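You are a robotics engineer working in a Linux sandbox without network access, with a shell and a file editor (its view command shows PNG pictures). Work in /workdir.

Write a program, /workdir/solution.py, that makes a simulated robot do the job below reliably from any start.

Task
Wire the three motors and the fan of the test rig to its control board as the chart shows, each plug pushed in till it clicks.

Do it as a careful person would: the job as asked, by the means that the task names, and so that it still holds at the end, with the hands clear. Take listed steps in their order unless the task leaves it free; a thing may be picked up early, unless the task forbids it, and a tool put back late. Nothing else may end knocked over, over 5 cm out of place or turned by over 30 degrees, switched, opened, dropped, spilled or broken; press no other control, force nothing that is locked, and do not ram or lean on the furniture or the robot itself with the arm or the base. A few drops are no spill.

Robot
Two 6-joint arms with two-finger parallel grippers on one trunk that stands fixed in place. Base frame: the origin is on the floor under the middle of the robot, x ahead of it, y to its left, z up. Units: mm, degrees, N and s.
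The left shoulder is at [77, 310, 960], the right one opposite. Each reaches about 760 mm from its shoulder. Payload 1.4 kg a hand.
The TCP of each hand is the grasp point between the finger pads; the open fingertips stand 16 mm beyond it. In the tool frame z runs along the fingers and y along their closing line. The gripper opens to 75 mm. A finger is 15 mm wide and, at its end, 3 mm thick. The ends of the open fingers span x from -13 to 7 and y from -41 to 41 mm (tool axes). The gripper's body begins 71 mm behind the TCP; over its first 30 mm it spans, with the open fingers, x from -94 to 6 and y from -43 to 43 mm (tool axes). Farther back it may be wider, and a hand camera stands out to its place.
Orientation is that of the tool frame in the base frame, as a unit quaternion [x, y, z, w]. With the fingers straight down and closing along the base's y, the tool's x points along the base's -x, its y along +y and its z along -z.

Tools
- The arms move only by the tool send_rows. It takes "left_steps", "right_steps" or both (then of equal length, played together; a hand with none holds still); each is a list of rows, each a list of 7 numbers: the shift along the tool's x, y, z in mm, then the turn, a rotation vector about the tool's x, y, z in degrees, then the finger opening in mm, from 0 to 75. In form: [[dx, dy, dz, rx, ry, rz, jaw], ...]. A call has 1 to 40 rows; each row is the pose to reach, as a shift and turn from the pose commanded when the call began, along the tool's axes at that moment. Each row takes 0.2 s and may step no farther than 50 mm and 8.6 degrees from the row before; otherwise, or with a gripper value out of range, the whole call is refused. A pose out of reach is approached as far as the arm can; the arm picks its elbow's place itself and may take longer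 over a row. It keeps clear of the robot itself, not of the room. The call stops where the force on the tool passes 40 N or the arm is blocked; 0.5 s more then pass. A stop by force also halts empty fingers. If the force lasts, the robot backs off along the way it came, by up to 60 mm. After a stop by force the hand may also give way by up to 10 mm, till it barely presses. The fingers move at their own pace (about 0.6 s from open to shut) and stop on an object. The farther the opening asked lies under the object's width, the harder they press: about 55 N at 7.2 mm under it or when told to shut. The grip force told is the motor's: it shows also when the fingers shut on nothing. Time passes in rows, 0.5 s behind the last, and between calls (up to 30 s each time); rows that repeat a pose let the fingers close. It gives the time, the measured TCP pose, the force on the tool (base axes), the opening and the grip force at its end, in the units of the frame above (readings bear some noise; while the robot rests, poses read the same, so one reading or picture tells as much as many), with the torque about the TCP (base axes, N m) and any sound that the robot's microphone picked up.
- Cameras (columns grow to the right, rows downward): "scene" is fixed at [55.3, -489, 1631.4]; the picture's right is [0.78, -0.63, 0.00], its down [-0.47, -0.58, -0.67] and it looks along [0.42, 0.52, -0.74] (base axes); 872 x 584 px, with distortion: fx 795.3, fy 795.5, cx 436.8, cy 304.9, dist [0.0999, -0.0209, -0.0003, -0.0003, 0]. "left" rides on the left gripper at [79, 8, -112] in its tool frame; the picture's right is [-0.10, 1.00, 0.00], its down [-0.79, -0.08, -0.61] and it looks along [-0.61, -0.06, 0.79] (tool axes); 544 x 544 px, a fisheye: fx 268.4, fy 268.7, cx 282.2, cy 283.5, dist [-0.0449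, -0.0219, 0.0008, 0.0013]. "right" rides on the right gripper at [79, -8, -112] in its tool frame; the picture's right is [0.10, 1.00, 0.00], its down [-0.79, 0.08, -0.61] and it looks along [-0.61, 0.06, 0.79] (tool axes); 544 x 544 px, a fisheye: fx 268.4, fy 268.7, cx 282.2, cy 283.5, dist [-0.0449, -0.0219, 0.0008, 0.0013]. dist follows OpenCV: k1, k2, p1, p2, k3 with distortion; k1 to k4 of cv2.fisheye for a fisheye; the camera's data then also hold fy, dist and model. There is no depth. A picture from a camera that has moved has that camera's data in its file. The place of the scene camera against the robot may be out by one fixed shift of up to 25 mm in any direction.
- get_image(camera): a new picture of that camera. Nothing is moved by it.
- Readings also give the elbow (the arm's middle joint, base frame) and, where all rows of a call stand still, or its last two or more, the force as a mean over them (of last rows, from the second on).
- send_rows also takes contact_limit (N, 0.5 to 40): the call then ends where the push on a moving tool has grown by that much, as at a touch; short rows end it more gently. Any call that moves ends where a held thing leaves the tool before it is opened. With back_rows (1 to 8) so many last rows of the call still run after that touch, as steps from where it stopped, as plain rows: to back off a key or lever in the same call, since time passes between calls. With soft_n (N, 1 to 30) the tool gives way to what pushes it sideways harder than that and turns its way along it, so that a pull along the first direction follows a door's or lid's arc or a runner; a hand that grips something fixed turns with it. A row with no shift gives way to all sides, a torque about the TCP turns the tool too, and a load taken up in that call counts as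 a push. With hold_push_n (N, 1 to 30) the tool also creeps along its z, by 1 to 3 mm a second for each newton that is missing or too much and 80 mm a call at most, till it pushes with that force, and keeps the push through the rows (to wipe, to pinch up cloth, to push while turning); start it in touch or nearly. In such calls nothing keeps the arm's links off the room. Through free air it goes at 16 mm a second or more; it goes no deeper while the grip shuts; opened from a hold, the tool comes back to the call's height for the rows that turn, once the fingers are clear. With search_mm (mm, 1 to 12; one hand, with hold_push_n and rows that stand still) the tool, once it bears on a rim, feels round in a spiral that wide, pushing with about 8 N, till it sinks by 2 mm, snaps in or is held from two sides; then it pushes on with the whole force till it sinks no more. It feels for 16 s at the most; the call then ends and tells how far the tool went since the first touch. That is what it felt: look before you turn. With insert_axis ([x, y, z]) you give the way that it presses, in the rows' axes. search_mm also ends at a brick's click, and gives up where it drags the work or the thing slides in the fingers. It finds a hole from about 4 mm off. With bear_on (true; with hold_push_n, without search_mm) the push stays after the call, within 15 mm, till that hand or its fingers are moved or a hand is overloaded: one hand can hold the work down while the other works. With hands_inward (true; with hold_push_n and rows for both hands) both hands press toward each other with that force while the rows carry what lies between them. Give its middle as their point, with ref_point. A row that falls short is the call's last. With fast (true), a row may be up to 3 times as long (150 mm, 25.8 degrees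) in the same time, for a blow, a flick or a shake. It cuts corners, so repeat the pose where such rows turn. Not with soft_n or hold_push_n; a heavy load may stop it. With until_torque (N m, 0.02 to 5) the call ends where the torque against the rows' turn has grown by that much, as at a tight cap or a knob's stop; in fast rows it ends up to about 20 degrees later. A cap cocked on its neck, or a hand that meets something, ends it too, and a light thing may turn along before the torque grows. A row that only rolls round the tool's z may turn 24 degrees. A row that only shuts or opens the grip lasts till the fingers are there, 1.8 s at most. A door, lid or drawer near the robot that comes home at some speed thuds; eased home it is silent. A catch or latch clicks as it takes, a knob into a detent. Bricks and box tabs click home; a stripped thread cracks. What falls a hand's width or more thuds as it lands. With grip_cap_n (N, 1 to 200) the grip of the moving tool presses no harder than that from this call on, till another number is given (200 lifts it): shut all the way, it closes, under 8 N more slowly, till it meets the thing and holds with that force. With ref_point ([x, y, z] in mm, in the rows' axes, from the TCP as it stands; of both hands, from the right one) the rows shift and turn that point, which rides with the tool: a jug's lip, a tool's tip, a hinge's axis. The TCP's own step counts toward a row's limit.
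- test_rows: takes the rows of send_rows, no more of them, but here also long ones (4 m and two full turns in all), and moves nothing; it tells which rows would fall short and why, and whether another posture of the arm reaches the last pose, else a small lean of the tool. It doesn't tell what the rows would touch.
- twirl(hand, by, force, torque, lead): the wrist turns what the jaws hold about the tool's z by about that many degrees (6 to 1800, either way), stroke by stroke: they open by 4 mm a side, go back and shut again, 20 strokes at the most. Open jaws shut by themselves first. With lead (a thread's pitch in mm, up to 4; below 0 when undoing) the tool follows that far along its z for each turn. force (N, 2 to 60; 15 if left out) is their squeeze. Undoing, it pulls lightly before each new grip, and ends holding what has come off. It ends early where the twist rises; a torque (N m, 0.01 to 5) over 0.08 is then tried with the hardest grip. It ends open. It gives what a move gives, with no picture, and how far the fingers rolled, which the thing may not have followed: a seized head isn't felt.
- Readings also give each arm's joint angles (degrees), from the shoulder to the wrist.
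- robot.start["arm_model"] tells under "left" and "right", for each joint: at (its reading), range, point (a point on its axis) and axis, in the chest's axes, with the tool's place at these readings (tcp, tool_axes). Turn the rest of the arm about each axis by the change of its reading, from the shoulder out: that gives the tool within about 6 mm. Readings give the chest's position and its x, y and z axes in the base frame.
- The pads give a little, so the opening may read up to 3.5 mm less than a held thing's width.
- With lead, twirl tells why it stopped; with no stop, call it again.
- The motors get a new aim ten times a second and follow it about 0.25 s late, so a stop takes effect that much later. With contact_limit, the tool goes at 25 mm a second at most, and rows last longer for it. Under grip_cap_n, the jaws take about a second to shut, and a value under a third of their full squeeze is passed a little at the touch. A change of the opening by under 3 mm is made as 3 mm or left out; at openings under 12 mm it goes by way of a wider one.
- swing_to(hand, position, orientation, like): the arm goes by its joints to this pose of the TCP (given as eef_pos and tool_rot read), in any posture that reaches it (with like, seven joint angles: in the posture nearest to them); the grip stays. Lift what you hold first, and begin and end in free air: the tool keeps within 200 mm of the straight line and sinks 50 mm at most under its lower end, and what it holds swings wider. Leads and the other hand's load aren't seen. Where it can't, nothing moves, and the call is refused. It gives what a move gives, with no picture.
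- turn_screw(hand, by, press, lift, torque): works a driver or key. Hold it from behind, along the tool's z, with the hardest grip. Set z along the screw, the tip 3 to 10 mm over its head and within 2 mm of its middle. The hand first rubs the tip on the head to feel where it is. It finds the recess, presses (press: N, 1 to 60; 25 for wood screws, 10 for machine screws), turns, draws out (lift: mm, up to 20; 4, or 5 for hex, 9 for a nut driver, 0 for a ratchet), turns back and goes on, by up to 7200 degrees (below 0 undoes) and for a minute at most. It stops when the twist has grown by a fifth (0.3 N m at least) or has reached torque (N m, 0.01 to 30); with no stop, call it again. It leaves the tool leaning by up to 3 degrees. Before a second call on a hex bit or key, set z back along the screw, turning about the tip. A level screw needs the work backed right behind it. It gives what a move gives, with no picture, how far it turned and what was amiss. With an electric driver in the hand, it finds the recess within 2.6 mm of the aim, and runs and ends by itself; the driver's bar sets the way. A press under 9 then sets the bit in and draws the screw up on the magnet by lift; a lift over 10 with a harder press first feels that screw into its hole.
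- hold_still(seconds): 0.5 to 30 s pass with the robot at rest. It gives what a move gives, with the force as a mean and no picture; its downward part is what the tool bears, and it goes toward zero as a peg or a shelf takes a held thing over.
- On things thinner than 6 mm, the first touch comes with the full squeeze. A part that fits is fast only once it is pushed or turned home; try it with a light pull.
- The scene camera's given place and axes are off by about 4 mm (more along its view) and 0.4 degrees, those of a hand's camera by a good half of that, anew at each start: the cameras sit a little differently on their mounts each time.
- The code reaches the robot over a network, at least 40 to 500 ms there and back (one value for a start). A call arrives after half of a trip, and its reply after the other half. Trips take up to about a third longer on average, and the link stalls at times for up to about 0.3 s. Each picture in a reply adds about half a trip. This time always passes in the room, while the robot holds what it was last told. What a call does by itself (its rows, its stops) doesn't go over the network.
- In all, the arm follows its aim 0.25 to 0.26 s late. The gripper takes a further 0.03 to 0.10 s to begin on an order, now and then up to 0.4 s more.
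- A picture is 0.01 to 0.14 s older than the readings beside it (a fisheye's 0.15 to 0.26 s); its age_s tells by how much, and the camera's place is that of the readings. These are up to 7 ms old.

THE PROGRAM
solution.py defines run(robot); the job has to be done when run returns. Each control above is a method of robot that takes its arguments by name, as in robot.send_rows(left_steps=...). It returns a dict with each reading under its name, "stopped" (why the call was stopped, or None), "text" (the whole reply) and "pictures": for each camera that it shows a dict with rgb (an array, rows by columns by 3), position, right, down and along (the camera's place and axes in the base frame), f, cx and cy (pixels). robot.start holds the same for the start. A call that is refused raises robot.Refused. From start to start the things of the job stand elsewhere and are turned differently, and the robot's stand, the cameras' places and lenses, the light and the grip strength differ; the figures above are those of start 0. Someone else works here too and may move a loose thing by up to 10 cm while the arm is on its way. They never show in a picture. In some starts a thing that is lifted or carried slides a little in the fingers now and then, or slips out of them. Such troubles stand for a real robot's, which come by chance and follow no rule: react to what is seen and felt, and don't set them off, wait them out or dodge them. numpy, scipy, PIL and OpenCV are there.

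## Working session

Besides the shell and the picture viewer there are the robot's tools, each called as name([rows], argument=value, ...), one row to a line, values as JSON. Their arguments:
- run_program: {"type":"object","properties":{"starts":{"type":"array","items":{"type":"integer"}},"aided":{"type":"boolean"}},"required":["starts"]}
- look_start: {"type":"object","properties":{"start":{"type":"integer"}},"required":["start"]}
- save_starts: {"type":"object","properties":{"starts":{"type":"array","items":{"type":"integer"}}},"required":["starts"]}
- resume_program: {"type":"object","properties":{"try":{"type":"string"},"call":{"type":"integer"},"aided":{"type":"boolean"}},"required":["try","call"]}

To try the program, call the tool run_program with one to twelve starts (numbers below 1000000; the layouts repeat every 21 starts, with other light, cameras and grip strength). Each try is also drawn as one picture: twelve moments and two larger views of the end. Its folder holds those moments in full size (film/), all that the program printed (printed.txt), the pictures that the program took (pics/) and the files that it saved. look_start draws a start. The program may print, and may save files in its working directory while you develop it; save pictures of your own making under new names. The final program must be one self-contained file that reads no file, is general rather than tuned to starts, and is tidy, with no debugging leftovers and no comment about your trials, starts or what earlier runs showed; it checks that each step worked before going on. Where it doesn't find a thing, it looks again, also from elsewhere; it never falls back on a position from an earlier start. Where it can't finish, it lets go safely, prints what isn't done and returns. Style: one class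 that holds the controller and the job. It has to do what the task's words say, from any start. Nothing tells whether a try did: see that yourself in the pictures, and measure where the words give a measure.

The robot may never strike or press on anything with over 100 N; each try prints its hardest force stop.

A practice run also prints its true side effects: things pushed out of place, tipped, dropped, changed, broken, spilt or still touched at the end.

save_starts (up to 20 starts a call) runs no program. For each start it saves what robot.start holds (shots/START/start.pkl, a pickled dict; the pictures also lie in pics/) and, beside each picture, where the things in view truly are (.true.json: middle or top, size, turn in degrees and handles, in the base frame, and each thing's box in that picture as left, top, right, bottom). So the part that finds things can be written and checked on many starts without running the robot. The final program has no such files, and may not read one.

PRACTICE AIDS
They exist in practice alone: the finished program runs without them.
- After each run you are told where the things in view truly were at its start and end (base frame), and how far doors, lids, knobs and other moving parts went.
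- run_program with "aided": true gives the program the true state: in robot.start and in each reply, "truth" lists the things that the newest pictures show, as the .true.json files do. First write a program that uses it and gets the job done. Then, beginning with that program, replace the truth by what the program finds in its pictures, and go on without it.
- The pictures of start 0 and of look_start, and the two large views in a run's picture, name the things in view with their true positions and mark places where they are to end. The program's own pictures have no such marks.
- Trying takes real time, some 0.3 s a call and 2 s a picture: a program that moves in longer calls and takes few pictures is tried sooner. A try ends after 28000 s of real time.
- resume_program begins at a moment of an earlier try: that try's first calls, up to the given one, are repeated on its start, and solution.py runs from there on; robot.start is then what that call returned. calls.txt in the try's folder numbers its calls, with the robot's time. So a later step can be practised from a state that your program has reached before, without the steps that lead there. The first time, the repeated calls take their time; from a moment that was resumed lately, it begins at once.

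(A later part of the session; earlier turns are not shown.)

View /workdir/shots/0/pics/000_scene.png

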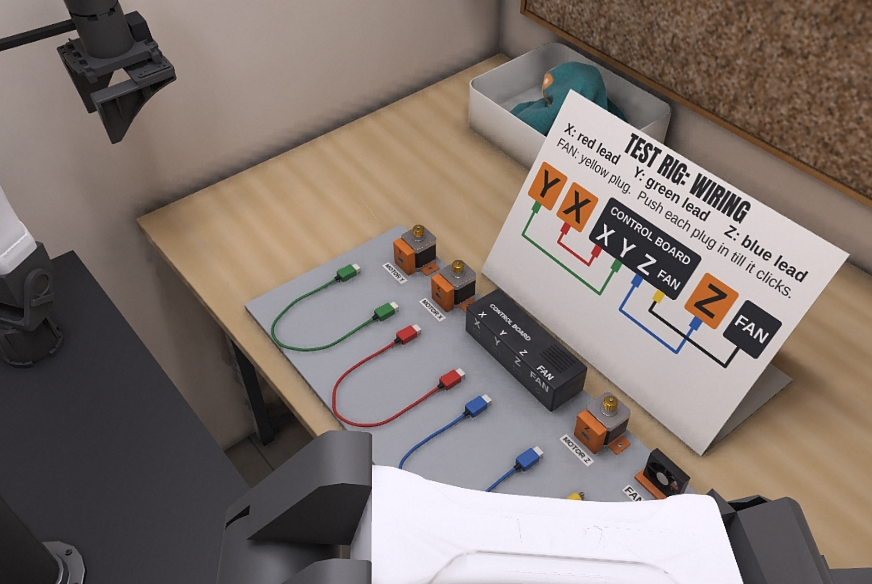

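```bash
cd /workdir; mkdir -p view; cat > mont.py <<'E'
import cv2, numpy as np, sys
def mont(ims, cols):
    h=max(i.shape[0] for i in ims); w=max(i.shape[1] for i in ims)
    rows=(len(ims)+cols-1)//cols
    M=np.zeros((rows*h,cols*w,3),np.uint8)
    for k,i in enumerate(ims):
        if i.ndim==2: i=np.dstack([i]*3)
        M[(k//cols)*h:(k//cols)*h+i.shape[0],(k%cols)*w:(k%cols)*w+i.shape[1]]=i
    return M
E
python3 -c "
from mont import *
for j,ss in enumerate([range(1,7),range(7,13),range(13,19),[19,20,21,22,42,63]]):
    ims=[]
    for s in ss:
        i=cv2.imread(f'shots/{s}/pics/000_scene.png'); cv2.putText(i,str(s),(10,30),0,1,(0,255,255),2); ims.append(i)
    cv2.imwrite(f'view/m{j}.png',mont(ims,2))
"
python3 -c "
import json
for s in list(range(24))+[42,63]:
    T={}
    for c in ['scene','left','right']:
        for t in json.load(open(f'shots/{s}/pics/000_{c}.true.json'))['things']:
            if 'plug' in t['name']: T[tuple(t['centre'])]=(t['name'][0],t['yaw'])
            elif 'lead' not in t['name']: print(t)
    j=json.load(open(f'shots/{s}/pics/000_scene.json'))
    print(s,j['position'],[(v[0],*[int(a) for a in k],int(v[1])) for k,v in sorted(T.items(),key=lambda a:-a[0][1])])
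"
```

```text
0 [55.3, -489.0, 1631.4] [('g', 478, 246, 760, -91), ('g', 475, 146, 760, -91), ('r', 474, 91, 760, -91), ('r', 472, -9, 760, -91), ('b', 470, -64, 760, -91), ('b', 468, -164, 760, -91), ('y', 466, -239, 761, -91)]
{'name': 'test rig', 'centre': [419.0, 13.0, 782.0], 'size': [660.0, 287.0, 84.0], 'yaw': -88.0, 'tilt': 0, 'foot_top_z': [740.0, 824.0], 'box': [237, 220, 656, 516]}
{'name': 'test rig', 'centre': [419.0, 13.0, 782.0], 'size': [660.0, 287.0, 84.0], 'yaw': -88.0, 'tilt': 0, 'foot_top_z': [740.0, 824.0], 'box': [30, 118, 382, 359]}
{'name': 'test rig', 'centre': [419.0, 13.0, 782.0], 'size': [660.0, 287.0, 84.0], 'yaw': -88.0, 'tilt': 0, 'foot_top_z': [740.0, 824.0], 'box': [357, 194, 557, 379]}
1 [-13.0, -181.5, 2055.8] [('g', 424, 298, 760, -88), ('g', 427, 198, 760, -88), ('r', 428, 143, 760, -88), ('r', 431, 43, 760, -88), ('b', 433, -12, 760, -88), ('b', 435, -112, 760, -88), ('y', 437, -187, 761, -89)]
{'name': 'test rig', 'centre': [413.0, 102.0, 782.0], 'size': [660.0, 287.0, 84.0], 'yaw': -92.0, 'tilt': 0, 'foot_top_z': [740.0, 824.0], 'box': [305, 142, 607, 450]}
{'name': 'wiring chart', 'centre': [705.0, 83.0, 873.0], 'size': [420.0, 193.0, 265.0], 'yaw': -90.0, 'tilt': 0, 'foot_top_z': [740.0, 1005.0], 'box': [456, 33, 707, 300]}
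{'name': 'test rig', 'centre': [413.0, 102.0, 782.0], 'size': [660.0, 287.0, 84.0], 'yaw': -92.0, 'tilt': 0, 'foot_top_z': [740.0, 824.0], 'box': [32, 149, 444, 326]}
{'name': 'wiring chart', 'centre': [705.0, 83.0, 873.0], 'size': [420.0, 193.0, 265.0], 'yaw': -90.0, 'tilt': 0, 'foot_top_z': [740.0, 1005.0], 'box': [96, 315, 320, 473]}
{'name': 'test rig', 'centre': [413.0, 102.0, 782.0], 'size': [660.0, 287.0, 84.0], 'yaw': -92.0, 'tilt': 0, 'foot_top_z': [740.0, 824.0], 'box': [363, 179, 552, 390]}
{'name': 'wiring chart', 'centre': [705.0, 83.0, 873.0], 'size': [420.0, 193.0, 265.0], 'yaw': -90.0, 'tilt': 0, 'foot_top_z': [740.0, 1005.0], 'box': [364, 339, 511, 486]}
2 [190.4, -127.2, 1771.4] [('g', 434, 386, 760, -92), ('g', 431, 287, 760, -92), ('r', 430, 232, 760, -92), ('r', 427, 132, 760, -92), ('b', 426, 77, 760, -92), ('b', 423, -23, 760, -92), ('y', 421, -98, 761, -92)]
{'name': 'test rig', 'centre': [385.0, -140.0, 782.0], 'size': [660.0, 287.0, 84.0], 'yaw': -90.0, 'tilt': 0, 'foot_top_z': [740.0, 824.0], 'box': [240, 195, 553, 420]}
{'name': 'wiring chart', 'centre': [650.0, -175.0, 873.0], 'size': [420.0, 193.0, 265.0], 'yaw': -89.0, 'tilt': 0, 'foot_top_z': [740.0, 1005.0], 'box': [218, 55, 446, 257]}
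{'name': 'test rig', 'centre': [385.0, -140.0, 782.0], 'size': [660.0, 287.0, 84.0], 'yaw': -90.0, 'tilt': 0, 'foot_top_z': [740.0, 824.0], 'box': [37, 160, 419, 340]}
{'name': 'wiring chart', 'centre': [650.0, -175.0, 873.0], 'size': [420.0, 193.0, 265.0], 'yaw': -89.0, 'tilt': 0, 'foot_top_z': [740.0, 1005.0], 'box': [83, 316, 301, 480]}
{'name': 'test rig', 'centre': [385.0, -140.0, 782.0], 'size': [660.0, 287.0, 84.0], 'yaw': -90.0, 'tilt': 0, 'foot_top_z': [740.0, 824.0], 'box': [125, 136, 510, 326]}
{'name': 'wiring chart', 'centre': [650.0, -175.0, 873.0], 'size': [420.0, 193.0, 265.0], 'yaw': -89.0, 'tilt': 0, 'foot_top_z': [740.0, 1005.0], 'box': [200, 301, 421, 455]}
3 [15.3, -35.0, 1459.4] [('g', 397, 145, 760, -90), ('g', 397, 45, 760, -90), ('r', 397, -10, 760, -90), ('r', 397, -110, 760, -90), ('b', 397, -165, 760, -90), ('b', 397, -265, 760, -90), ('y', 398, -340, 761, -90)]
{'name': 'test rig', 'centre': [419.0, 5.0, 782.0], 'size': [660.0, 287.0, 84.0], 'yaw': -88.0, 'tilt': 0, 'foot_top_z': [740.0, 824.0], 'box': [231, 209, 632, 384]}
{'name': 'wiring chart', 'centre': [701.0, -17.0, 873.0], 'size': [420.0, 193.0, 265.0], 'yaw': -91.0, 'tilt': 0, 'foot_top_z': [740.0, 1005.0], 'box': [318, 34, 565, 216]}
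{'name': 'test rig', 'centre': [419.0, 5.0, 782.0], 'size': [660.0, 287.0, 84.0], 'yaw': -88.0, 'tilt': 0, 'foot_top_z': [740.0, 824.0], 'box': [51, 141, 424, 336]}
{'name': 'wiring chart', 'centre': [701.0, -17.0, 873.0], 'size': [420.0, 193.0, 265.0], 'yaw': -91.0, 'tilt': 0, 'foot_top_z': [740.0, 1005.0], 'box': [114, 314, 331, 474]}
{'name': 'test rig', 'centre': [419.0, 5.0, 782.0], 'size': [660.0, 287.0, 84.0], 'yaw': -88.0, 'tilt': 0, 'foot_top_z': [740.0, 824.0], 'box': [140, 159, 529, 346]}
{'name': 'wiring chart', 'centre': [701.0, -17.0, 873.0], 'size': [420.0, 193.0, 265.0], 'yaw': -91.0, 'tilt': 0, 'foot_top_z': [740.0, 1005.0], 'box': [219, 318, 445, 484]}
4 [31.6, -2.9, 1464.9] [('g', 423, 291, 760, -88), ('g', 426, 191, 760, -88), ('r', 428, 136, 760, -88), ('r', 431, 36, 760, -88), ('b', 433, -19, 760, -88), ('b', 436, -119, 760, -88), ('y', 439, -194, 761, -88)]
{'name': 'test rig', 'centre': [402.0, -93.0, 782.0], 'size': [660.0, 287.0, 84.0], 'yaw': -90.0, 'tilt': 0, 'foot_top_z': [740.0, 824.0], 'box': [308, 183, 660, 612]}
{'name': 'wiring chart', 'centre': [700.0, -99.0, 873.0], 'size': [420.0, 193.0, 265.0], 'yaw': -89.0, 'tilt': 0, 'foot_top_z': [740.0, 1005.0], 'box': [520, 59, 856, 441]}
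{'name': 'test rig', 'centre': [402.0, -93.0, 782.0], 'size': [660.0, 287.0, 84.0], 'yaw': -90.0, 'tilt': 0, 'foot_top_z': [740.0, 824.0], 'box': [7, 164, 191, 361]}
{'name': 'wiring chart', 'centre': [700.0, -99.0, 873.0], 'size': [420.0, 193.0, 265.0], 'yaw': -89.0, 'tilt': 0, 'foot_top_z': [740.0, 1005.0], 'box': [33, 319, 175, 473]}
{'name': 'test rig', 'centre': [402.0, -93.0, 782.0], 'size': [660.0, 287.0, 84.0], 'yaw': -90.0, 'tilt': 0, 'foot_top_z': [740.0, 824.0], 'box': [85, 147, 512, 323]}
{'name': 'wiring chart', 'centre': [700.0, -99.0, 873.0], 'size': [420.0, 193.0, 265.0], 'yaw': -89.0, 'tilt': 0, 'foot_top_z': [740.0, 1005.0], 'box': [168, 315, 408, 458]}
5 [224.7, -527.5, 1561.3] [('g', 413, 192, 760, -90), ('g', 414, 92, 760, -90), ('r', 414, 37, 760, -90), ('r', 414, -63, 760, -90), ('b', 415, -118, 760, -90), ('b', 415, -218, 760, -90), ('y', 415, -293, 761, -90)]
{'name': 'test rig', 'centre': [434.0, -90.0, 782.0], 'size': [660.0, 287.0, 84.0], 'yaw': -90.0, 'tilt': 0, 'foot_top_z': [740.0, 824.0], 'box': [184, 120, 656, 613]}
{'name': 'wiring chart', 'centre': [699.0, -95.0, 873.0], 'size': [420.0, 193.0, 265.0], 'yaw': -91.0, 'tilt': 0, 'foot_top_z': [740.0, 1005.0], 'box': [68, -6, 431, 388]}
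{'name': 'test rig', 'centre': [434.0, -90.0, 782.0], 'size': [660.0, 287.0, 84.0], 'yaw': -90.0, 'tilt': 0, 'foot_top_z': [740.0, 824.0], 'box': [8, 203, 194, 384]}
{'name': 'wiring chart', 'centre': [699.0, -95.0, 873.0], 'size': [420.0, 193.0, 265.0], 'yaw': -91.0, 'tilt': 0, 'foot_top_z': [740.0, 1005.0], 'box': [38, 335, 185, 483]}
{'name': 'test rig', 'centre': [434.0, -90.0, 782.0], 'size': [660.0, 287.0, 84.0], 'yaw': -90.0, 'tilt': 0, 'foot_top_z': [740.0, 824.0], 'box': [129, 138, 525, 342]}
{'name': 'wiring chart', 'centre': [699.0, -95.0, 873.0], 'size': [420.0, 193.0, 265.0], 'yaw': -91.0, 'tilt': 0, 'foot_top_z': [740.0, 1005.0], 'box': [214, 304, 441, 473]}
6 [186.4, 239.8, 1739.3] [('g', 448, 195, 760, -90), ('g', 448, 95, 760, -90), ('r', 448, 40, 760, -90), ('r', 447, -60, 760, -90), ('b', 447, -115, 760, -90), ('b', 447, -215, 760, -90), ('y', 448, -290, 761, -90)]
{'name': 'test rig', 'centre': [384.0, -40.0, 782.0], 'size': [660.0, 287.0, 84.0], 'yaw': -90.0, 'tilt': 0, 'foot_top_z': [740.0, 824.0], 'box': [301, 246, 605, 378]}
{'name': 'wiring chart', 'centre': [640.0, -80.0, 873.0], 'size': [420.0, 193.0, 265.0], 'yaw': -90.0, 'tilt': 0, 'foot_top_z': [740.0, 1005.0], 'box': [362, 120, 544, 259]}
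{'name': 'test rig', 'centre': [384.0, -40.0, 782.0], 'size': [660.0, 287.0, 84.0], 'yaw': -90.0, 'tilt': 0, 'foot_top_z': [740.0, 824.0], 'box': [25, 127, 420, 336]}
{'name': 'wiring chart', 'centre': [640.0, -80.0, 873.0], 'size': [420.0, 193.0, 265.0], 'yaw': -90.0, 'tilt': 0, 'foot_top_z': [740.0, 1005.0], 'box': [70, 304, 302, 487]}
{'name': 'test rig', 'centre': [384.0, -40.0, 782.0], 'size': [660.0, 287.0, 84.0], 'yaw': -90.0, 'tilt': 0, 'foot_top_z': [740.0, 824.0], 'box': [140, 138, 516, 326]}
{'name': 'wiring chart', 'centre': [640.0, -80.0, 873.0], 'size': [420.0, 193.0, 265.0], 'yaw': -90.0, 'tilt': 0, 'foot_top_z': [740.0, 1005.0], 'box': [205, 294, 431, 460]}
7 [29.1, -3.5, 1462.9] [('g', 398, 245, 760, -90), ('g', 398, 145, 760, -90), ('r', 398, 90, 760, -90), ('r', 397, -10, 760, -90), ('b', 397, -65, 760, -90), ('b', 397, -165, 760, -90), ('y', 398, -240, 761, -90)]
{'name': 'test rig', 'centre': [465.0, 51.0, 782.0], 'size': [660.0, 287.0, 84.0], 'yaw': -90.0, 'tilt': 0, 'foot_top_z': [740.0, 824.0], 'box': [83, 287, 584, 616]}
{'name': 'test rig', 'centre': [465.0, 51.0, 782.0], 'size': [660.0, 287.0, 84.0], 'yaw': -90.0, 'tilt': 0, 'foot_top_z': [740.0, 824.0], 'box': [29, 158, 392, 351]}
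{'name': 'test rig', 'centre': [465.0, 51.0, 782.0], 'size': [660.0, 287.0, 84.0], 'yaw': -90.0, 'tilt': 0, 'foot_top_z': [740.0, 824.0], 'box': [159, 203, 499, 380]}
8 [-87.0, 560.9, 1165.7] [('g', 476, 336, 760, -90), ('g', 476, 236, 760, -90), ('r', 477, 181, 760, -90), ('r', 477, 81, 760, -90), ('b', 478, 26, 760, -90), ('b', 479, -74, 760, -90), ('y', 479, -149, 761, -90)]
{'name': 'test rig', 'centre': [417.0, -148.0, 782.0], 'size': [660.0, 287.0, 84.0], 'yaw': -89.0, 'tilt': 0, 'foot_top_z': [740.0, 824.0], 'box': [175, 176, 677, 613]}
{'name': 'wiring chart', 'centre': [700.0, -176.0, 873.0], 'size': [420.0, 193.0, 265.0], 'yaw': -91.0, 'tilt': 0, 'foot_top_z': [740.0, 1005.0], 'box': [108, -5, 465, 357]}
{'name': 'test rig', 'centre': [417.0, -148.0, 782.0], 'size': [660.0, 287.0, 84.0], 'yaw': -89.0, 'tilt': 0, 'foot_top_z': [740.0, 824.0], 'box': [7, 159, 180, 361]}
{'name': 'wiring chart', 'centre': [700.0, -176.0, 873.0], 'size': [420.0, 193.0, 265.0], 'yaw': -91.0, 'tilt': 0, 'foot_top_z': [740.0, 1005.0], 'box': [27, 315, 161, 466]}
{'name': 'test rig', 'centre': [417.0, -148.0, 782.0], 'size': [660.0, 287.0, 84.0], 'yaw': -89.0, 'tilt': 0, 'foot_top_z': [740.0, 824.0], 'box': [94, 144, 515, 333]}
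{'name': 'wiring chart', 'centre': [700.0, -176.0, 873.0], 'size': [420.0, 193.0, 265.0], 'yaw': -91.0, 'tilt': 0, 'foot_top_z': [740.0, 1005.0], 'box': [140, 316, 411, 474]}
9 [84.9, 183.3, 1735.2] [('g', 422, 137, 760, -89), ('g', 425, 37, 760, -89), ('r', 426, -18, 760, -89), ('r', 429, -118, 760, -89), ('b', 430, -173, 760, -89), ('b', 433, -273, 760, -89), ('y', 435, -348, 761, -89)]
{'name': 'test rig', 'centre': [413.0, -192.0, 782.0], 'size': [660.0, 287.0, 84.0], 'yaw': -92.0, 'tilt': 0, 'foot_top_z': [740.0, 824.0], 'box': [283, 177, 823, 594]}
{'name': 'test rig', 'centre': [413.0, -192.0, 782.0], 'size': [660.0, 287.0, 84.0], 'yaw': -92.0, 'tilt': 0, 'foot_top_z': [740.0, 824.0], 'box': [7, 164, 171, 356]}
{'name': 'test rig', 'centre': [413.0, -192.0, 782.0], 'size': [660.0, 287.0, 84.0], 'yaw': -92.0, 'tilt': 0, 'foot_top_z': [740.0, 824.0], 'box': [111, 169, 517, 330]}
10 [178.0, -123.0, 1791.5] [('g', 435, 92, 760, -92), ('g', 431, -8, 760, -92), ('r', 430, -63, 760, -92), ('r', 427, -163, 760, -92), ('b', 425, -218, 760, -92), ('b', 422, -318, 760, -92), ('y', 420, -393, 761, -92)]
{'name': 'test rig', 'centre': [427.0, 5.0, 782.0], 'size': [660.0, 287.0, 84.0], 'yaw': -89.0, 'tilt': 0, 'foot_top_z': [740.0, 824.0], 'box': [171, 142, 656, 613]}
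{'name': 'wiring chart', 'centre': [693.0, 1.0, 873.0], 'size': [420.0, 193.0, 265.0], 'yaw': -89.0, 'tilt': 0, 'foot_top_z': [740.0, 1005.0], 'box': [51, -7, 424, 402]}
{'name': 'test rig', 'centre': [427.0, 5.0, 782.0], 'size': [660.0, 287.0, 84.0], 'yaw': -89.0, 'tilt': 0, 'foot_top_z': [740.0, 824.0], 'box': [7, 189, 228, 367]}
{'name': 'wiring chart', 'centre': [693.0, 1.0, 873.0], 'size': [420.0, 193.0, 265.0], 'yaw': -89.0, 'tilt': 0, 'foot_top_z': [740.0, 1005.0], 'box': [44, 324, 187, 469]}
{'name': 'test rig', 'centre': [427.0, 5.0, 782.0], 'size': [660.0, 287.0, 84.0], 'yaw': -89.0, 'tilt': 0, 'foot_top_z': [740.0, 824.0], 'box': [114, 144, 514, 337]}
{'name': 'wiring chart', 'centre': [693.0, 1.0, 873.0], 'size': [420.0, 193.0, 265.0], 'yaw': -89.0, 'tilt': 0, 'foot_top_z': [740.0, 1005.0], 'box': [178, 307, 425, 464]}
11 [167.1, 354.6, 1700.8] [('g', 435, 291, 760, -89), ('g', 437, 191, 760, -89), ('r', 438, 136, 760, -89), ('r', 440, 36, 760, -89), ('b', 440, -19, 760, -89), ('b', 442, -119, 760, -89), ('y', 444, -194, 761, -89)]
{'name': 'test rig', 'centre': [407.0, -137.0, 782.0], 'size': [660.0, 287.0, 84.0], 'yaw': -89.0, 'tilt': 0, 'foot_top_z': [740.0, 824.0], 'box': [205, 151, 643, 612]}
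{'name': 'wiring chart', 'centre': [699.0, -176.0, 873.0], 'size': [420.0, 193.0, 265.0], 'yaw': -91.0, 'tilt': 0, 'foot_top_z': [740.0, 1005.0], 'box': [79, -6, 419, 379]}
{'name': 'test rig', 'centre': [407.0, -137.0, 782.0], 'size': [660.0, 287.0, 84.0], 'yaw': -89.0, 'tilt': 0, 'foot_top_z': [740.0, 824.0], 'box': [7, 174, 183, 369]}
{'name': 'wiring chart', 'centre': [699.0, -176.0, 873.0], 'size': [420.0, 193.0, 265.0], 'yaw': -91.0, 'tilt': 0, 'foot_top_z': [740.0, 1005.0], 'box': [22, 324, 173, 481]}
{'name': 'test rig', 'centre': [407.0, -137.0, 782.0], 'size': [660.0, 287.0, 84.0], 'yaw': -89.0, 'tilt': 0, 'foot_top_z': [740.0, 824.0], 'box': [124, 114, 535, 326]}
{'name': 'wiring chart', 'centre': [699.0, -176.0, 873.0], 'size': [420.0, 193.0, 265.0], 'yaw': -91.0, 'tilt': 0, 'foot_top_z': [740.0, 1005.0], 'box': [174, 307, 452, 478]}
12 [179.3, 241.0, 1743.2] [('g', 416, 148, 760, -89), ('g', 417, 48, 760, -89), ('r', 418, -7, 760, -89), ('r', 419, -107, 760, -89), ('b', 420, -162, 760, -89), ('b', 421, -262, 760, -89), ('y', 423, -337, 761, -89)]
{'name': 'test rig', 'centre': [417.0, 103.0, 782.0], 'size': [660.0, 287.0, 84.0], 'yaw': -90.0, 'tilt': 0, 'foot_top_z': [740.0, 824.0], 'box': [339, 214, 668, 445]}
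{'name': 'wiring chart', 'centre': [690.0, 80.0, 873.0], 'size': [420.0, 193.0, 265.0], 'yaw': -91.0, 'tilt': 0, 'foot_top_z': [740.0, 1005.0], 'box': [462, 78, 729, 292]}
{'name': 'test rig', 'centre': [417.0, 103.0, 782.0], 'size': [660.0, 287.0, 84.0], 'yaw': -90.0, 'tilt': 0, 'foot_top_z': [740.0, 824.0], 'box': [40, 116, 438, 349]}
{'name': 'wiring chart', 'centre': [690.0, 80.0, 873.0], 'size': [420.0, 193.0, 265.0], 'yaw': -91.0, 'tilt': 0, 'foot_top_z': [740.0, 1005.0], 'box': [122, 305, 384, 483]}
{'name': 'test rig', 'centre': [417.0, 103.0, 782.0], 'size': [660.0, 287.0, 84.0], 'yaw': -90.0, 'tilt': 0, 'foot_top_z': [740.0, 824.0], 'box': [373, 173, 557, 362]}
{'name': 'wiring chart', 'centre': [690.0, 80.0, 873.0], 'size': [420.0, 193.0, 265.0], 'yaw': -91.0, 'tilt': 0, 'foot_top_z': [740.0, 1005.0], 'box': [388, 318, 538, 478]}
13 [19.2, 39.0, 1463.5] [('g', 427, 388, 760, -90), ('g', 428, 288, 760, -90), ('r', 428, 233, 760, -90), ('r', 429, 133, 760, -90), ('b', 430, 78, 760, -90), ('b', 431, -22, 760, -90), ('y', 431, -97, 761, -90)]
{'name': 'test rig', 'centre': [412.0, 6.0, 782.0], 'size': [660.0, 287.0, 84.0], 'yaw': -92.0, 'tilt': 0, 'foot_top_z': [740.0, 824.0], 'box': [192, 157, 721, 560]}
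{'name': 'wiring chart', 'centre': [697.0, -10.0, 873.0], 'size': [420.0, 193.0, 265.0], 'yaw': -92.0, 'tilt': 0, 'foot_top_z': [740.0, 1005.0], 'box': [127, -6, 507, 292]}
{'name': 'test rig', 'centre': [412.0, 6.0, 782.0], 'size': [660.0, 287.0, 84.0], 'yaw': -92.0, 'tilt': 0, 'foot_top_z': [740.0, 824.0], 'box': [14, 212, 243, 395]}
{'name': 'wiring chart', 'centre': [697.0, -10.0, 873.0], 'size': [420.0, 193.0, 265.0], 'yaw': -92.0, 'tilt': 0, 'foot_top_z': [740.0, 1005.0], 'box': [50, 349, 207, 495]}
{'name': 'test rig', 'centre': [412.0, 6.0, 782.0], 'size': [660.0, 287.0, 84.0], 'yaw': -92.0, 'tilt': 0, 'foot_top_z': [740.0, 824.0], 'box': [127, 140, 524, 341]}
{'name': 'wiring chart', 'centre': [697.0, -10.0, 873.0], 'size': [420.0, 193.0, 265.0], 'yaw': -92.0, 'tilt': 0, 'foot_top_z': [740.0, 1005.0], 'box': [213, 315, 442, 478]}
14 [189.9, 182.9, 1738.5] [('g', 436, 290, 760, -92), ('g', 432, 190, 760, -92), ('r', 430, 136, 760, -92), ('r', 426, 36, 760, -92), ('b', 424, -19, 760, -92), ('b', 420, -119, 760, -92), ('y', 418, -194, 761, -92)]
{'name': 'test rig', 'centre': [404.0, -187.0, 782.0], 'size': [660.0, 287.0, 84.0], 'yaw': -91.0, 'tilt': 0, 'foot_top_z': [740.0, 824.0], 'box': [286, 232, 668, 493]}
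{'name': 'wiring chart', 'centre': [690.0, -230.0, 873.0], 'size': [420.0, 193.0, 265.0], 'yaw': -90.0, 'tilt': 0, 'foot_top_z': [740.0, 1005.0], 'box': [305, 53, 559, 290]}
{'name': 'test rig', 'centre': [404.0, -187.0, 782.0], 'size': [660.0, 287.0, 84.0], 'yaw': -91.0, 'tilt': 0, 'foot_top_z': [740.0, 824.0], 'box': [6, 152, 176, 338]}
{'name': 'wiring chart', 'centre': [690.0, -230.0, 873.0], 'size': [420.0, 193.0, 265.0], 'yaw': -90.0, 'tilt': 0, 'foot_top_z': [740.0, 1005.0], 'box': [15, 307, 156, 460]}
{'name': 'test rig', 'centre': [404.0, -187.0, 782.0], 'size': [660.0, 287.0, 84.0], 'yaw': -91.0, 'tilt': 0, 'foot_top_z': [740.0, 824.0], 'box': [100, 144, 505, 346]}
{'name': 'wiring chart', 'centre': [690.0, -230.0, 873.0], 'size': [420.0, 193.0, 265.0], 'yaw': -90.0, 'tilt': 0, 'foot_top_z': [740.0, 1005.0], 'box': [131, 323, 395, 479]}
15 [1.3, 102.5, 2098.8] [('g', 423, 98, 760, -91), ('g', 421, -2, 760, -91), ('r', 420, -57, 760, -91), ('r', 418, -157, 760, -91), ('b', 416, -212, 760, -91), ('b', 414, -312, 760, -91), ('y', 413, -387, 761, -91)]
{'name': 'test rig', 'centre': [434.0, -90.0, 782.0], 'size': [660.0, 287.0, 84.0], 'yaw': -90.0, 'tilt': 0, 'foot_top_z': [740.0, 824.0], 'box': [248, 192, 804, 513]}
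{'name': 'wiring chart', 'centre': [690.0, -130.0, 873.0], 'size': [420.0, 193.0, 265.0], 'yaw': -90.0, 'tilt': 0, 'foot_top_z': [740.0, 1005.0], 'box': [303, -2, 649, 257]}
{'name': 'test rig', 'centre': [434.0, -90.0, 782.0], 'size': [660.0, 287.0, 84.0], 'yaw': -90.0, 'tilt': 0, 'foot_top_z': [740.0, 824.0], 'box': [7, 201, 181, 385]}
{'name': 'wiring chart', 'centre': [690.0, -130.0, 873.0], 'size': [420.0, 193.0, 265.0], 'yaw': -90.0, 'tilt': 0, 'foot_top_z': [740.0, 1005.0], 'box': [21, 330, 173, 488]}
{'name': 'test rig', 'centre': [434.0, -90.0, 782.0], 'size': [660.0, 287.0, 84.0], 'yaw': -90.0, 'tilt': 0, 'foot_top_z': [740.0, 824.0], 'box': [105, 148, 493, 332]}
{'name': 'wiring chart', 'centre': [690.0, -130.0, 873.0], 'size': [420.0, 193.0, 265.0], 'yaw': -90.0, 'tilt': 0, 'foot_top_z': [740.0, 1005.0], 'box': [136, 299, 375, 457]}
16 [104.1, 140.6, 1735.0] [('g', 448, 195, 760, -90), ('g', 448, 95, 760, -90), ('r', 448, 40, 760, -90), ('r', 447, -60, 760, -90), ('b', 447, -115, 760, -90), ('b', 447, -215, 760, -90), ('y', 448, -290, 761, -90)]
{'name': 'test rig', 'centre': [384.0, -140.0, 782.0], 'size': [660.0, 287.0, 84.0], 'yaw': -90.0, 'tilt': 0, 'foot_top_z': [740.0, 824.0], 'box': [240, 232, 810, 617]}
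{'name': 'wiring chart', 'centre': [646.0, -170.0, 873.0], 'size': [420.0, 193.0, 265.0], 'yaw': -89.0, 'tilt': 0, 'foot_top_z': [740.0, 1005.0], 'box': [493, 80, 905, 444]}
{'name': 'test rig', 'centre': [384.0, -140.0, 782.0], 'size': [660.0, 287.0, 84.0], 'yaw': -90.0, 'tilt': 0, 'foot_top_z': [740.0, 824.0], 'box': [8, 158, 179, 370]}
{'name': 'wiring chart', 'centre': [646.0, -170.0, 873.0], 'size': [420.0, 193.0, 265.0], 'yaw': -89.0, 'tilt': 0, 'foot_top_z': [740.0, 1005.0], 'box': [10, 311, 173, 490]}
{'name': 'test rig', 'centre': [384.0, -140.0, 782.0], 'size': [660.0, 287.0, 84.0], 'yaw': -90.0, 'tilt': 0, 'foot_top_z': [740.0, 824.0], 'box': [93, 124, 530, 318]}
{'name': 'wiring chart', 'centre': [646.0, -170.0, 873.0], 'size': [420.0, 193.0, 265.0], 'yaw': -89.0, 'tilt': 0, 'foot_top_z': [740.0, 1005.0], 'box': [154, 294, 442, 467]}
17 [-36.2, -595.0, 1433.1] [('g', 398, 145, 760, -90), ('g', 398, 45, 760, -90), ('r', 397, -10, 760, -90), ('r', 397, -110, 760, -90), ('b', 397, -165, 760, -90), ('b', 397, -265, 760, -90), ('y', 398, -340, 761, -90)]
{'name': 'test rig', 'centre': [377.0, -41.0, 782.0], 'size': [660.0, 287.0, 84.0], 'yaw': -91.0, 'tilt': 0, 'foot_top_z': [740.0, 824.0], 'box': [292, 243, 616, 378]}
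{'name': 'wiring chart', 'centre': [640.0, -80.0, 873.0], 'size': [420.0, 193.0, 265.0], 'yaw': -90.0, 'tilt': 0, 'foot_top_z': [740.0, 1005.0], 'box': [373, 107, 584, 252]}
{'name': 'test rig', 'centre': [377.0, -41.0, 782.0], 'size': [660.0, 287.0, 84.0], 'yaw': -91.0, 'tilt': 0, 'foot_top_z': [740.0, 824.0], 'box': [22, 113, 402, 325]}
{'name': 'wiring chart', 'centre': [640.0, -80.0, 873.0], 'size': [420.0, 193.0, 265.0], 'yaw': -90.0, 'tilt': 0, 'foot_top_z': [740.0, 1005.0], 'box': [80, 291, 296, 473]}
{'name': 'test rig', 'centre': [377.0, -41.0, 782.0], 'size': [660.0, 287.0, 84.0], 'yaw': -91.0, 'tilt': 0, 'foot_top_z': [740.0, 824.0], 'box': [103, 121, 530, 323]}
{'name': 'wiring chart', 'centre': [640.0, -80.0, 873.0], 'size': [420.0, 193.0, 265.0], 'yaw': -90.0, 'tilt': 0, 'foot_top_z': [740.0, 1005.0], 'box': [199, 291, 425, 462]}
18 [28.0, 1.0, 1461.9] [('g', 393, 244, 760, -91), ('g', 392, 144, 760, -91), ('r', 391, 89, 760, -91), ('r', 390, -11, 760, -91), ('b', 390, -66, 760, -91), ('b', 389, -166, 760, -91), ('y', 388, -241, 761, -91)]
{'name': 'test rig', 'centre': [406.0, -142.0, 782.0], 'size': [660.0, 287.0, 84.0], 'yaw': -91.0, 'tilt': 0, 'foot_top_z': [740.0, 824.0], 'box': [341, 307, 661, 438]}
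{'name': 'wiring chart', 'centre': [706.0, -170.0, 873.0], 'size': [420.0, 193.0, 265.0], 'yaw': -90.0, 'tilt': 0, 'foot_top_z': [740.0, 1005.0], 'box': [416, 186, 592, 303]}
{'name': 'test rig', 'centre': [406.0, -142.0, 782.0], 'size': [660.0, 287.0, 84.0], 'yaw': -91.0, 'tilt': 0, 'foot_top_z': [740.0, 824.0], 'box': [8, 179, 180, 372]}
{'name': 'wiring chart', 'centre': [706.0, -170.0, 873.0], 'size': [420.0, 193.0, 265.0], 'yaw': -90.0, 'tilt': 0, 'foot_top_z': [740.0, 1005.0], 'box': [23, 327, 169, 485]}
{'name': 'test rig', 'centre': [406.0, -142.0, 782.0], 'size': [660.0, 287.0, 84.0], 'yaw': -91.0, 'tilt': 0, 'foot_top_z': [740.0, 824.0], 'box': [121, 146, 518, 343]}
{'name': 'wiring chart', 'centre': [706.0, -170.0, 873.0], 'size': [420.0, 193.0, 265.0], 'yaw': -90.0, 'tilt': 0, 'foot_top_z': [740.0, 1005.0], 'box': [198, 324, 421, 475]}
19 [44.9, 0.2, 1478.4] [('g', 422, 143, 760, -91), ('g', 421, 43, 760, -91), ('r', 420, -12, 760, -91), ('r', 419, -112, 760, -91), ('b', 418, -167, 760, -91), ('b', 417, -267, 760, -91), ('y', 416, -342, 761, -91)]
{'name': 'test rig', 'centre': [434.0, -90.0, 782.0], 'size': [660.0, 287.0, 84.0], 'yaw': -90.0, 'tilt': 0, 'foot_top_z': [740.0, 824.0], 'box': [259, 211, 629, 394]}
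{'name': 'wiring chart', 'centre': [696.0, -115.0, 873.0], 'size': [420.0, 193.0, 265.0], 'yaw': -90.0, 'tilt': 0, 'foot_top_z': [740.0, 1005.0], 'box': [300, 55, 527, 243]}
{'name': 'test rig', 'centre': [434.0, -90.0, 782.0], 'size': [660.0, 287.0, 84.0], 'yaw': -90.0, 'tilt': 0, 'foot_top_z': [740.0, 824.0], 'box': [8, 183, 186, 378]}
{'name': 'wiring chart', 'centre': [696.0, -115.0, 873.0], 'size': [420.0, 193.0, 265.0], 'yaw': -90.0, 'tilt': 0, 'foot_top_z': [740.0, 1005.0], 'box': [34, 317, 166, 472]}
{'name': 'test rig', 'centre': [434.0, -90.0, 782.0], 'size': [660.0, 287.0, 84.0], 'yaw': -90.0, 'tilt': 0, 'foot_top_z': [740.0, 824.0], 'box': [109, 155, 521, 328]}
{'name': 'wiring chart', 'centre': [696.0, -115.0, 873.0], 'size': [420.0, 193.0, 265.0], 'yaw': -90.0, 'tilt': 0, 'foot_top_z': [740.0, 1005.0], 'box': [202, 313, 451, 475]}
20 [32.2, -12.7, 1466.4] [('g', 448, 195, 760, -90), ('g', 448, 95, 760, -90), ('r', 448, 40, 760, -90), ('r', 447, -60, 760, -90), ('b', 447, -115, 760, -90), ('b', 447, -215, 760, -90), ('y', 448, -290, 761, -90)]
21 [31.8, -27.7, 1469.5] [('g', 478, 246, 760, -91), ('g', 475, 146, 760, -91), ('r', 474, 91, 760, -91), ('r', 472, -9, 760, -91), ('b', 470, -64, 760, -91), ('b', 468, -164, 760, -91), ('y', 466, -239, 761, -91)]
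{'name': 'test rig', 'centre': [419.0, 13.0, 782.0], 'size': [660.0, 287.0, 84.0], 'yaw': -88.0, 'tilt': 0, 'foot_top_z': [740.0, 824.0], 'box': [255, 174, 814, 499]}
{'name': 'wiring chart', 'centre': [703.0, -30.0, 873.0], 'size': [420.0, 193.0, 265.0], 'yaw': -89.0, 'tilt': 0, 'foot_top_z': [740.0, 1005.0], 'box': [332, -4, 704, 220]}
{'name': 'test rig', 'centre': [419.0, 13.0, 782.0], 'size': [660.0, 287.0, 84.0], 'yaw': -88.0, 'tilt': 0, 'foot_top_z': [740.0, 824.0], 'box': [33, 196, 256, 374]}
{'name': 'wiring chart', 'centre': [703.0, -30.0, 873.0], 'size': [420.0, 193.0, 265.0], 'yaw': -89.0, 'tilt': 0, 'foot_top_z': [740.0, 1005.0], 'box': [62, 342, 198, 474]}
{'name': 'test rig', 'centre': [419.0, 13.0, 782.0], 'size': [660.0, 287.0, 84.0], 'yaw': -88.0, 'tilt': 0, 'foot_top_z': [740.0, 824.0], 'box': [119, 141, 531, 334]}
{'name': 'wiring chart', 'centre': [703.0, -30.0, 873.0], 'size': [420.0, 193.0, 265.0], 'yaw': -89.0, 'tilt': 0, 'foot_top_z': [740.0, 1005.0], 'box': [172, 310, 426, 468]}
22 [199.0, 164.7, 1736.1] [('g', 424, 298, 760, -88), ('g', 427, 198, 760, -88), ('r', 428, 143, 760, -88), ('r', 431, 43, 760, -88), ('b', 433, -12, 760, -88), ('b', 435, -112, 760, -88), ('y', 437, -187, 761, -89)]
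{'name': 'test rig', 'centre': [413.0, 102.0, 782.0], 'size': [660.0, 287.0, 84.0], 'yaw': -92.0, 'tilt': 0, 'foot_top_z': [740.0, 824.0], 'box': [199, 216, 598, 410]}
{'name': 'test rig', 'centre': [413.0, 102.0, 782.0], 'size': [660.0, 287.0, 84.0], 'yaw': -92.0, 'tilt': 0, 'foot_top_z': [740.0, 824.0], 'box': [30, 158, 416, 337]}
{'name': 'test rig', 'centre': [413.0, 102.0, 782.0], 'size': [660.0, 287.0, 84.0], 'yaw': -92.0, 'tilt': 0, 'foot_top_z': [740.0, 824.0], 'box': [163, 150, 513, 376]}
23 [32.1, 8.6, 1465.8] [('g', 434, 386, 760, -92), ('g', 431, 287, 760, -92), ('r', 430, 232, 760, -92), ('r', 427, 132, 760, -92), ('b', 426, 77, 760, -92), ('b', 423, -23, 760, -92), ('y', 421, -98, 761, -92)]
{'name': 'test rig', 'centre': [458.0, -39.0, 782.0], 'size': [660.0, 287.0, 84.0], 'yaw': -91.0, 'tilt': 0, 'foot_top_z': [740.0, 824.0], 'box': [186, 120, 684, 613]}
{'name': 'test rig', 'centre': [458.0, -39.0, 782.0], 'size': [660.0, 287.0, 84.0], 'yaw': -91.0, 'tilt': 0, 'foot_top_z': [740.0, 824.0], 'box': [15, 207, 227, 375]}
{'name': 'test rig', 'centre': [458.0, -39.0, 782.0], 'size': [660.0, 287.0, 84.0], 'yaw': -91.0, 'tilt': 0, 'foot_top_z': [740.0, 824.0], 'box': [128, 164, 490, 346]}
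42 [212.6, 271.8, 1731.7] [('g', 478, 246, 760, -91), ('g', 475, 146, 760, -91), ('r', 474, 91, 760, -91), ('r', 472, -9, 760, -91), ('b', 470, -64, 760, -91), ('b', 468, -164, 760, -91), ('y', 466, -239, 761, -91)]
63 [64.5, -429.9, 1677.0] [('g', 478, 246, 760, -91), ('g', 475, 146, 760, -91), ('r', 474, 91, 760, -91), ('r', 472, -9, 760, -91), ('b', 470, -64, 760, -91), ('b', 468, -164, 760, -91), ('y', 466, -239, 761, -91)]
```

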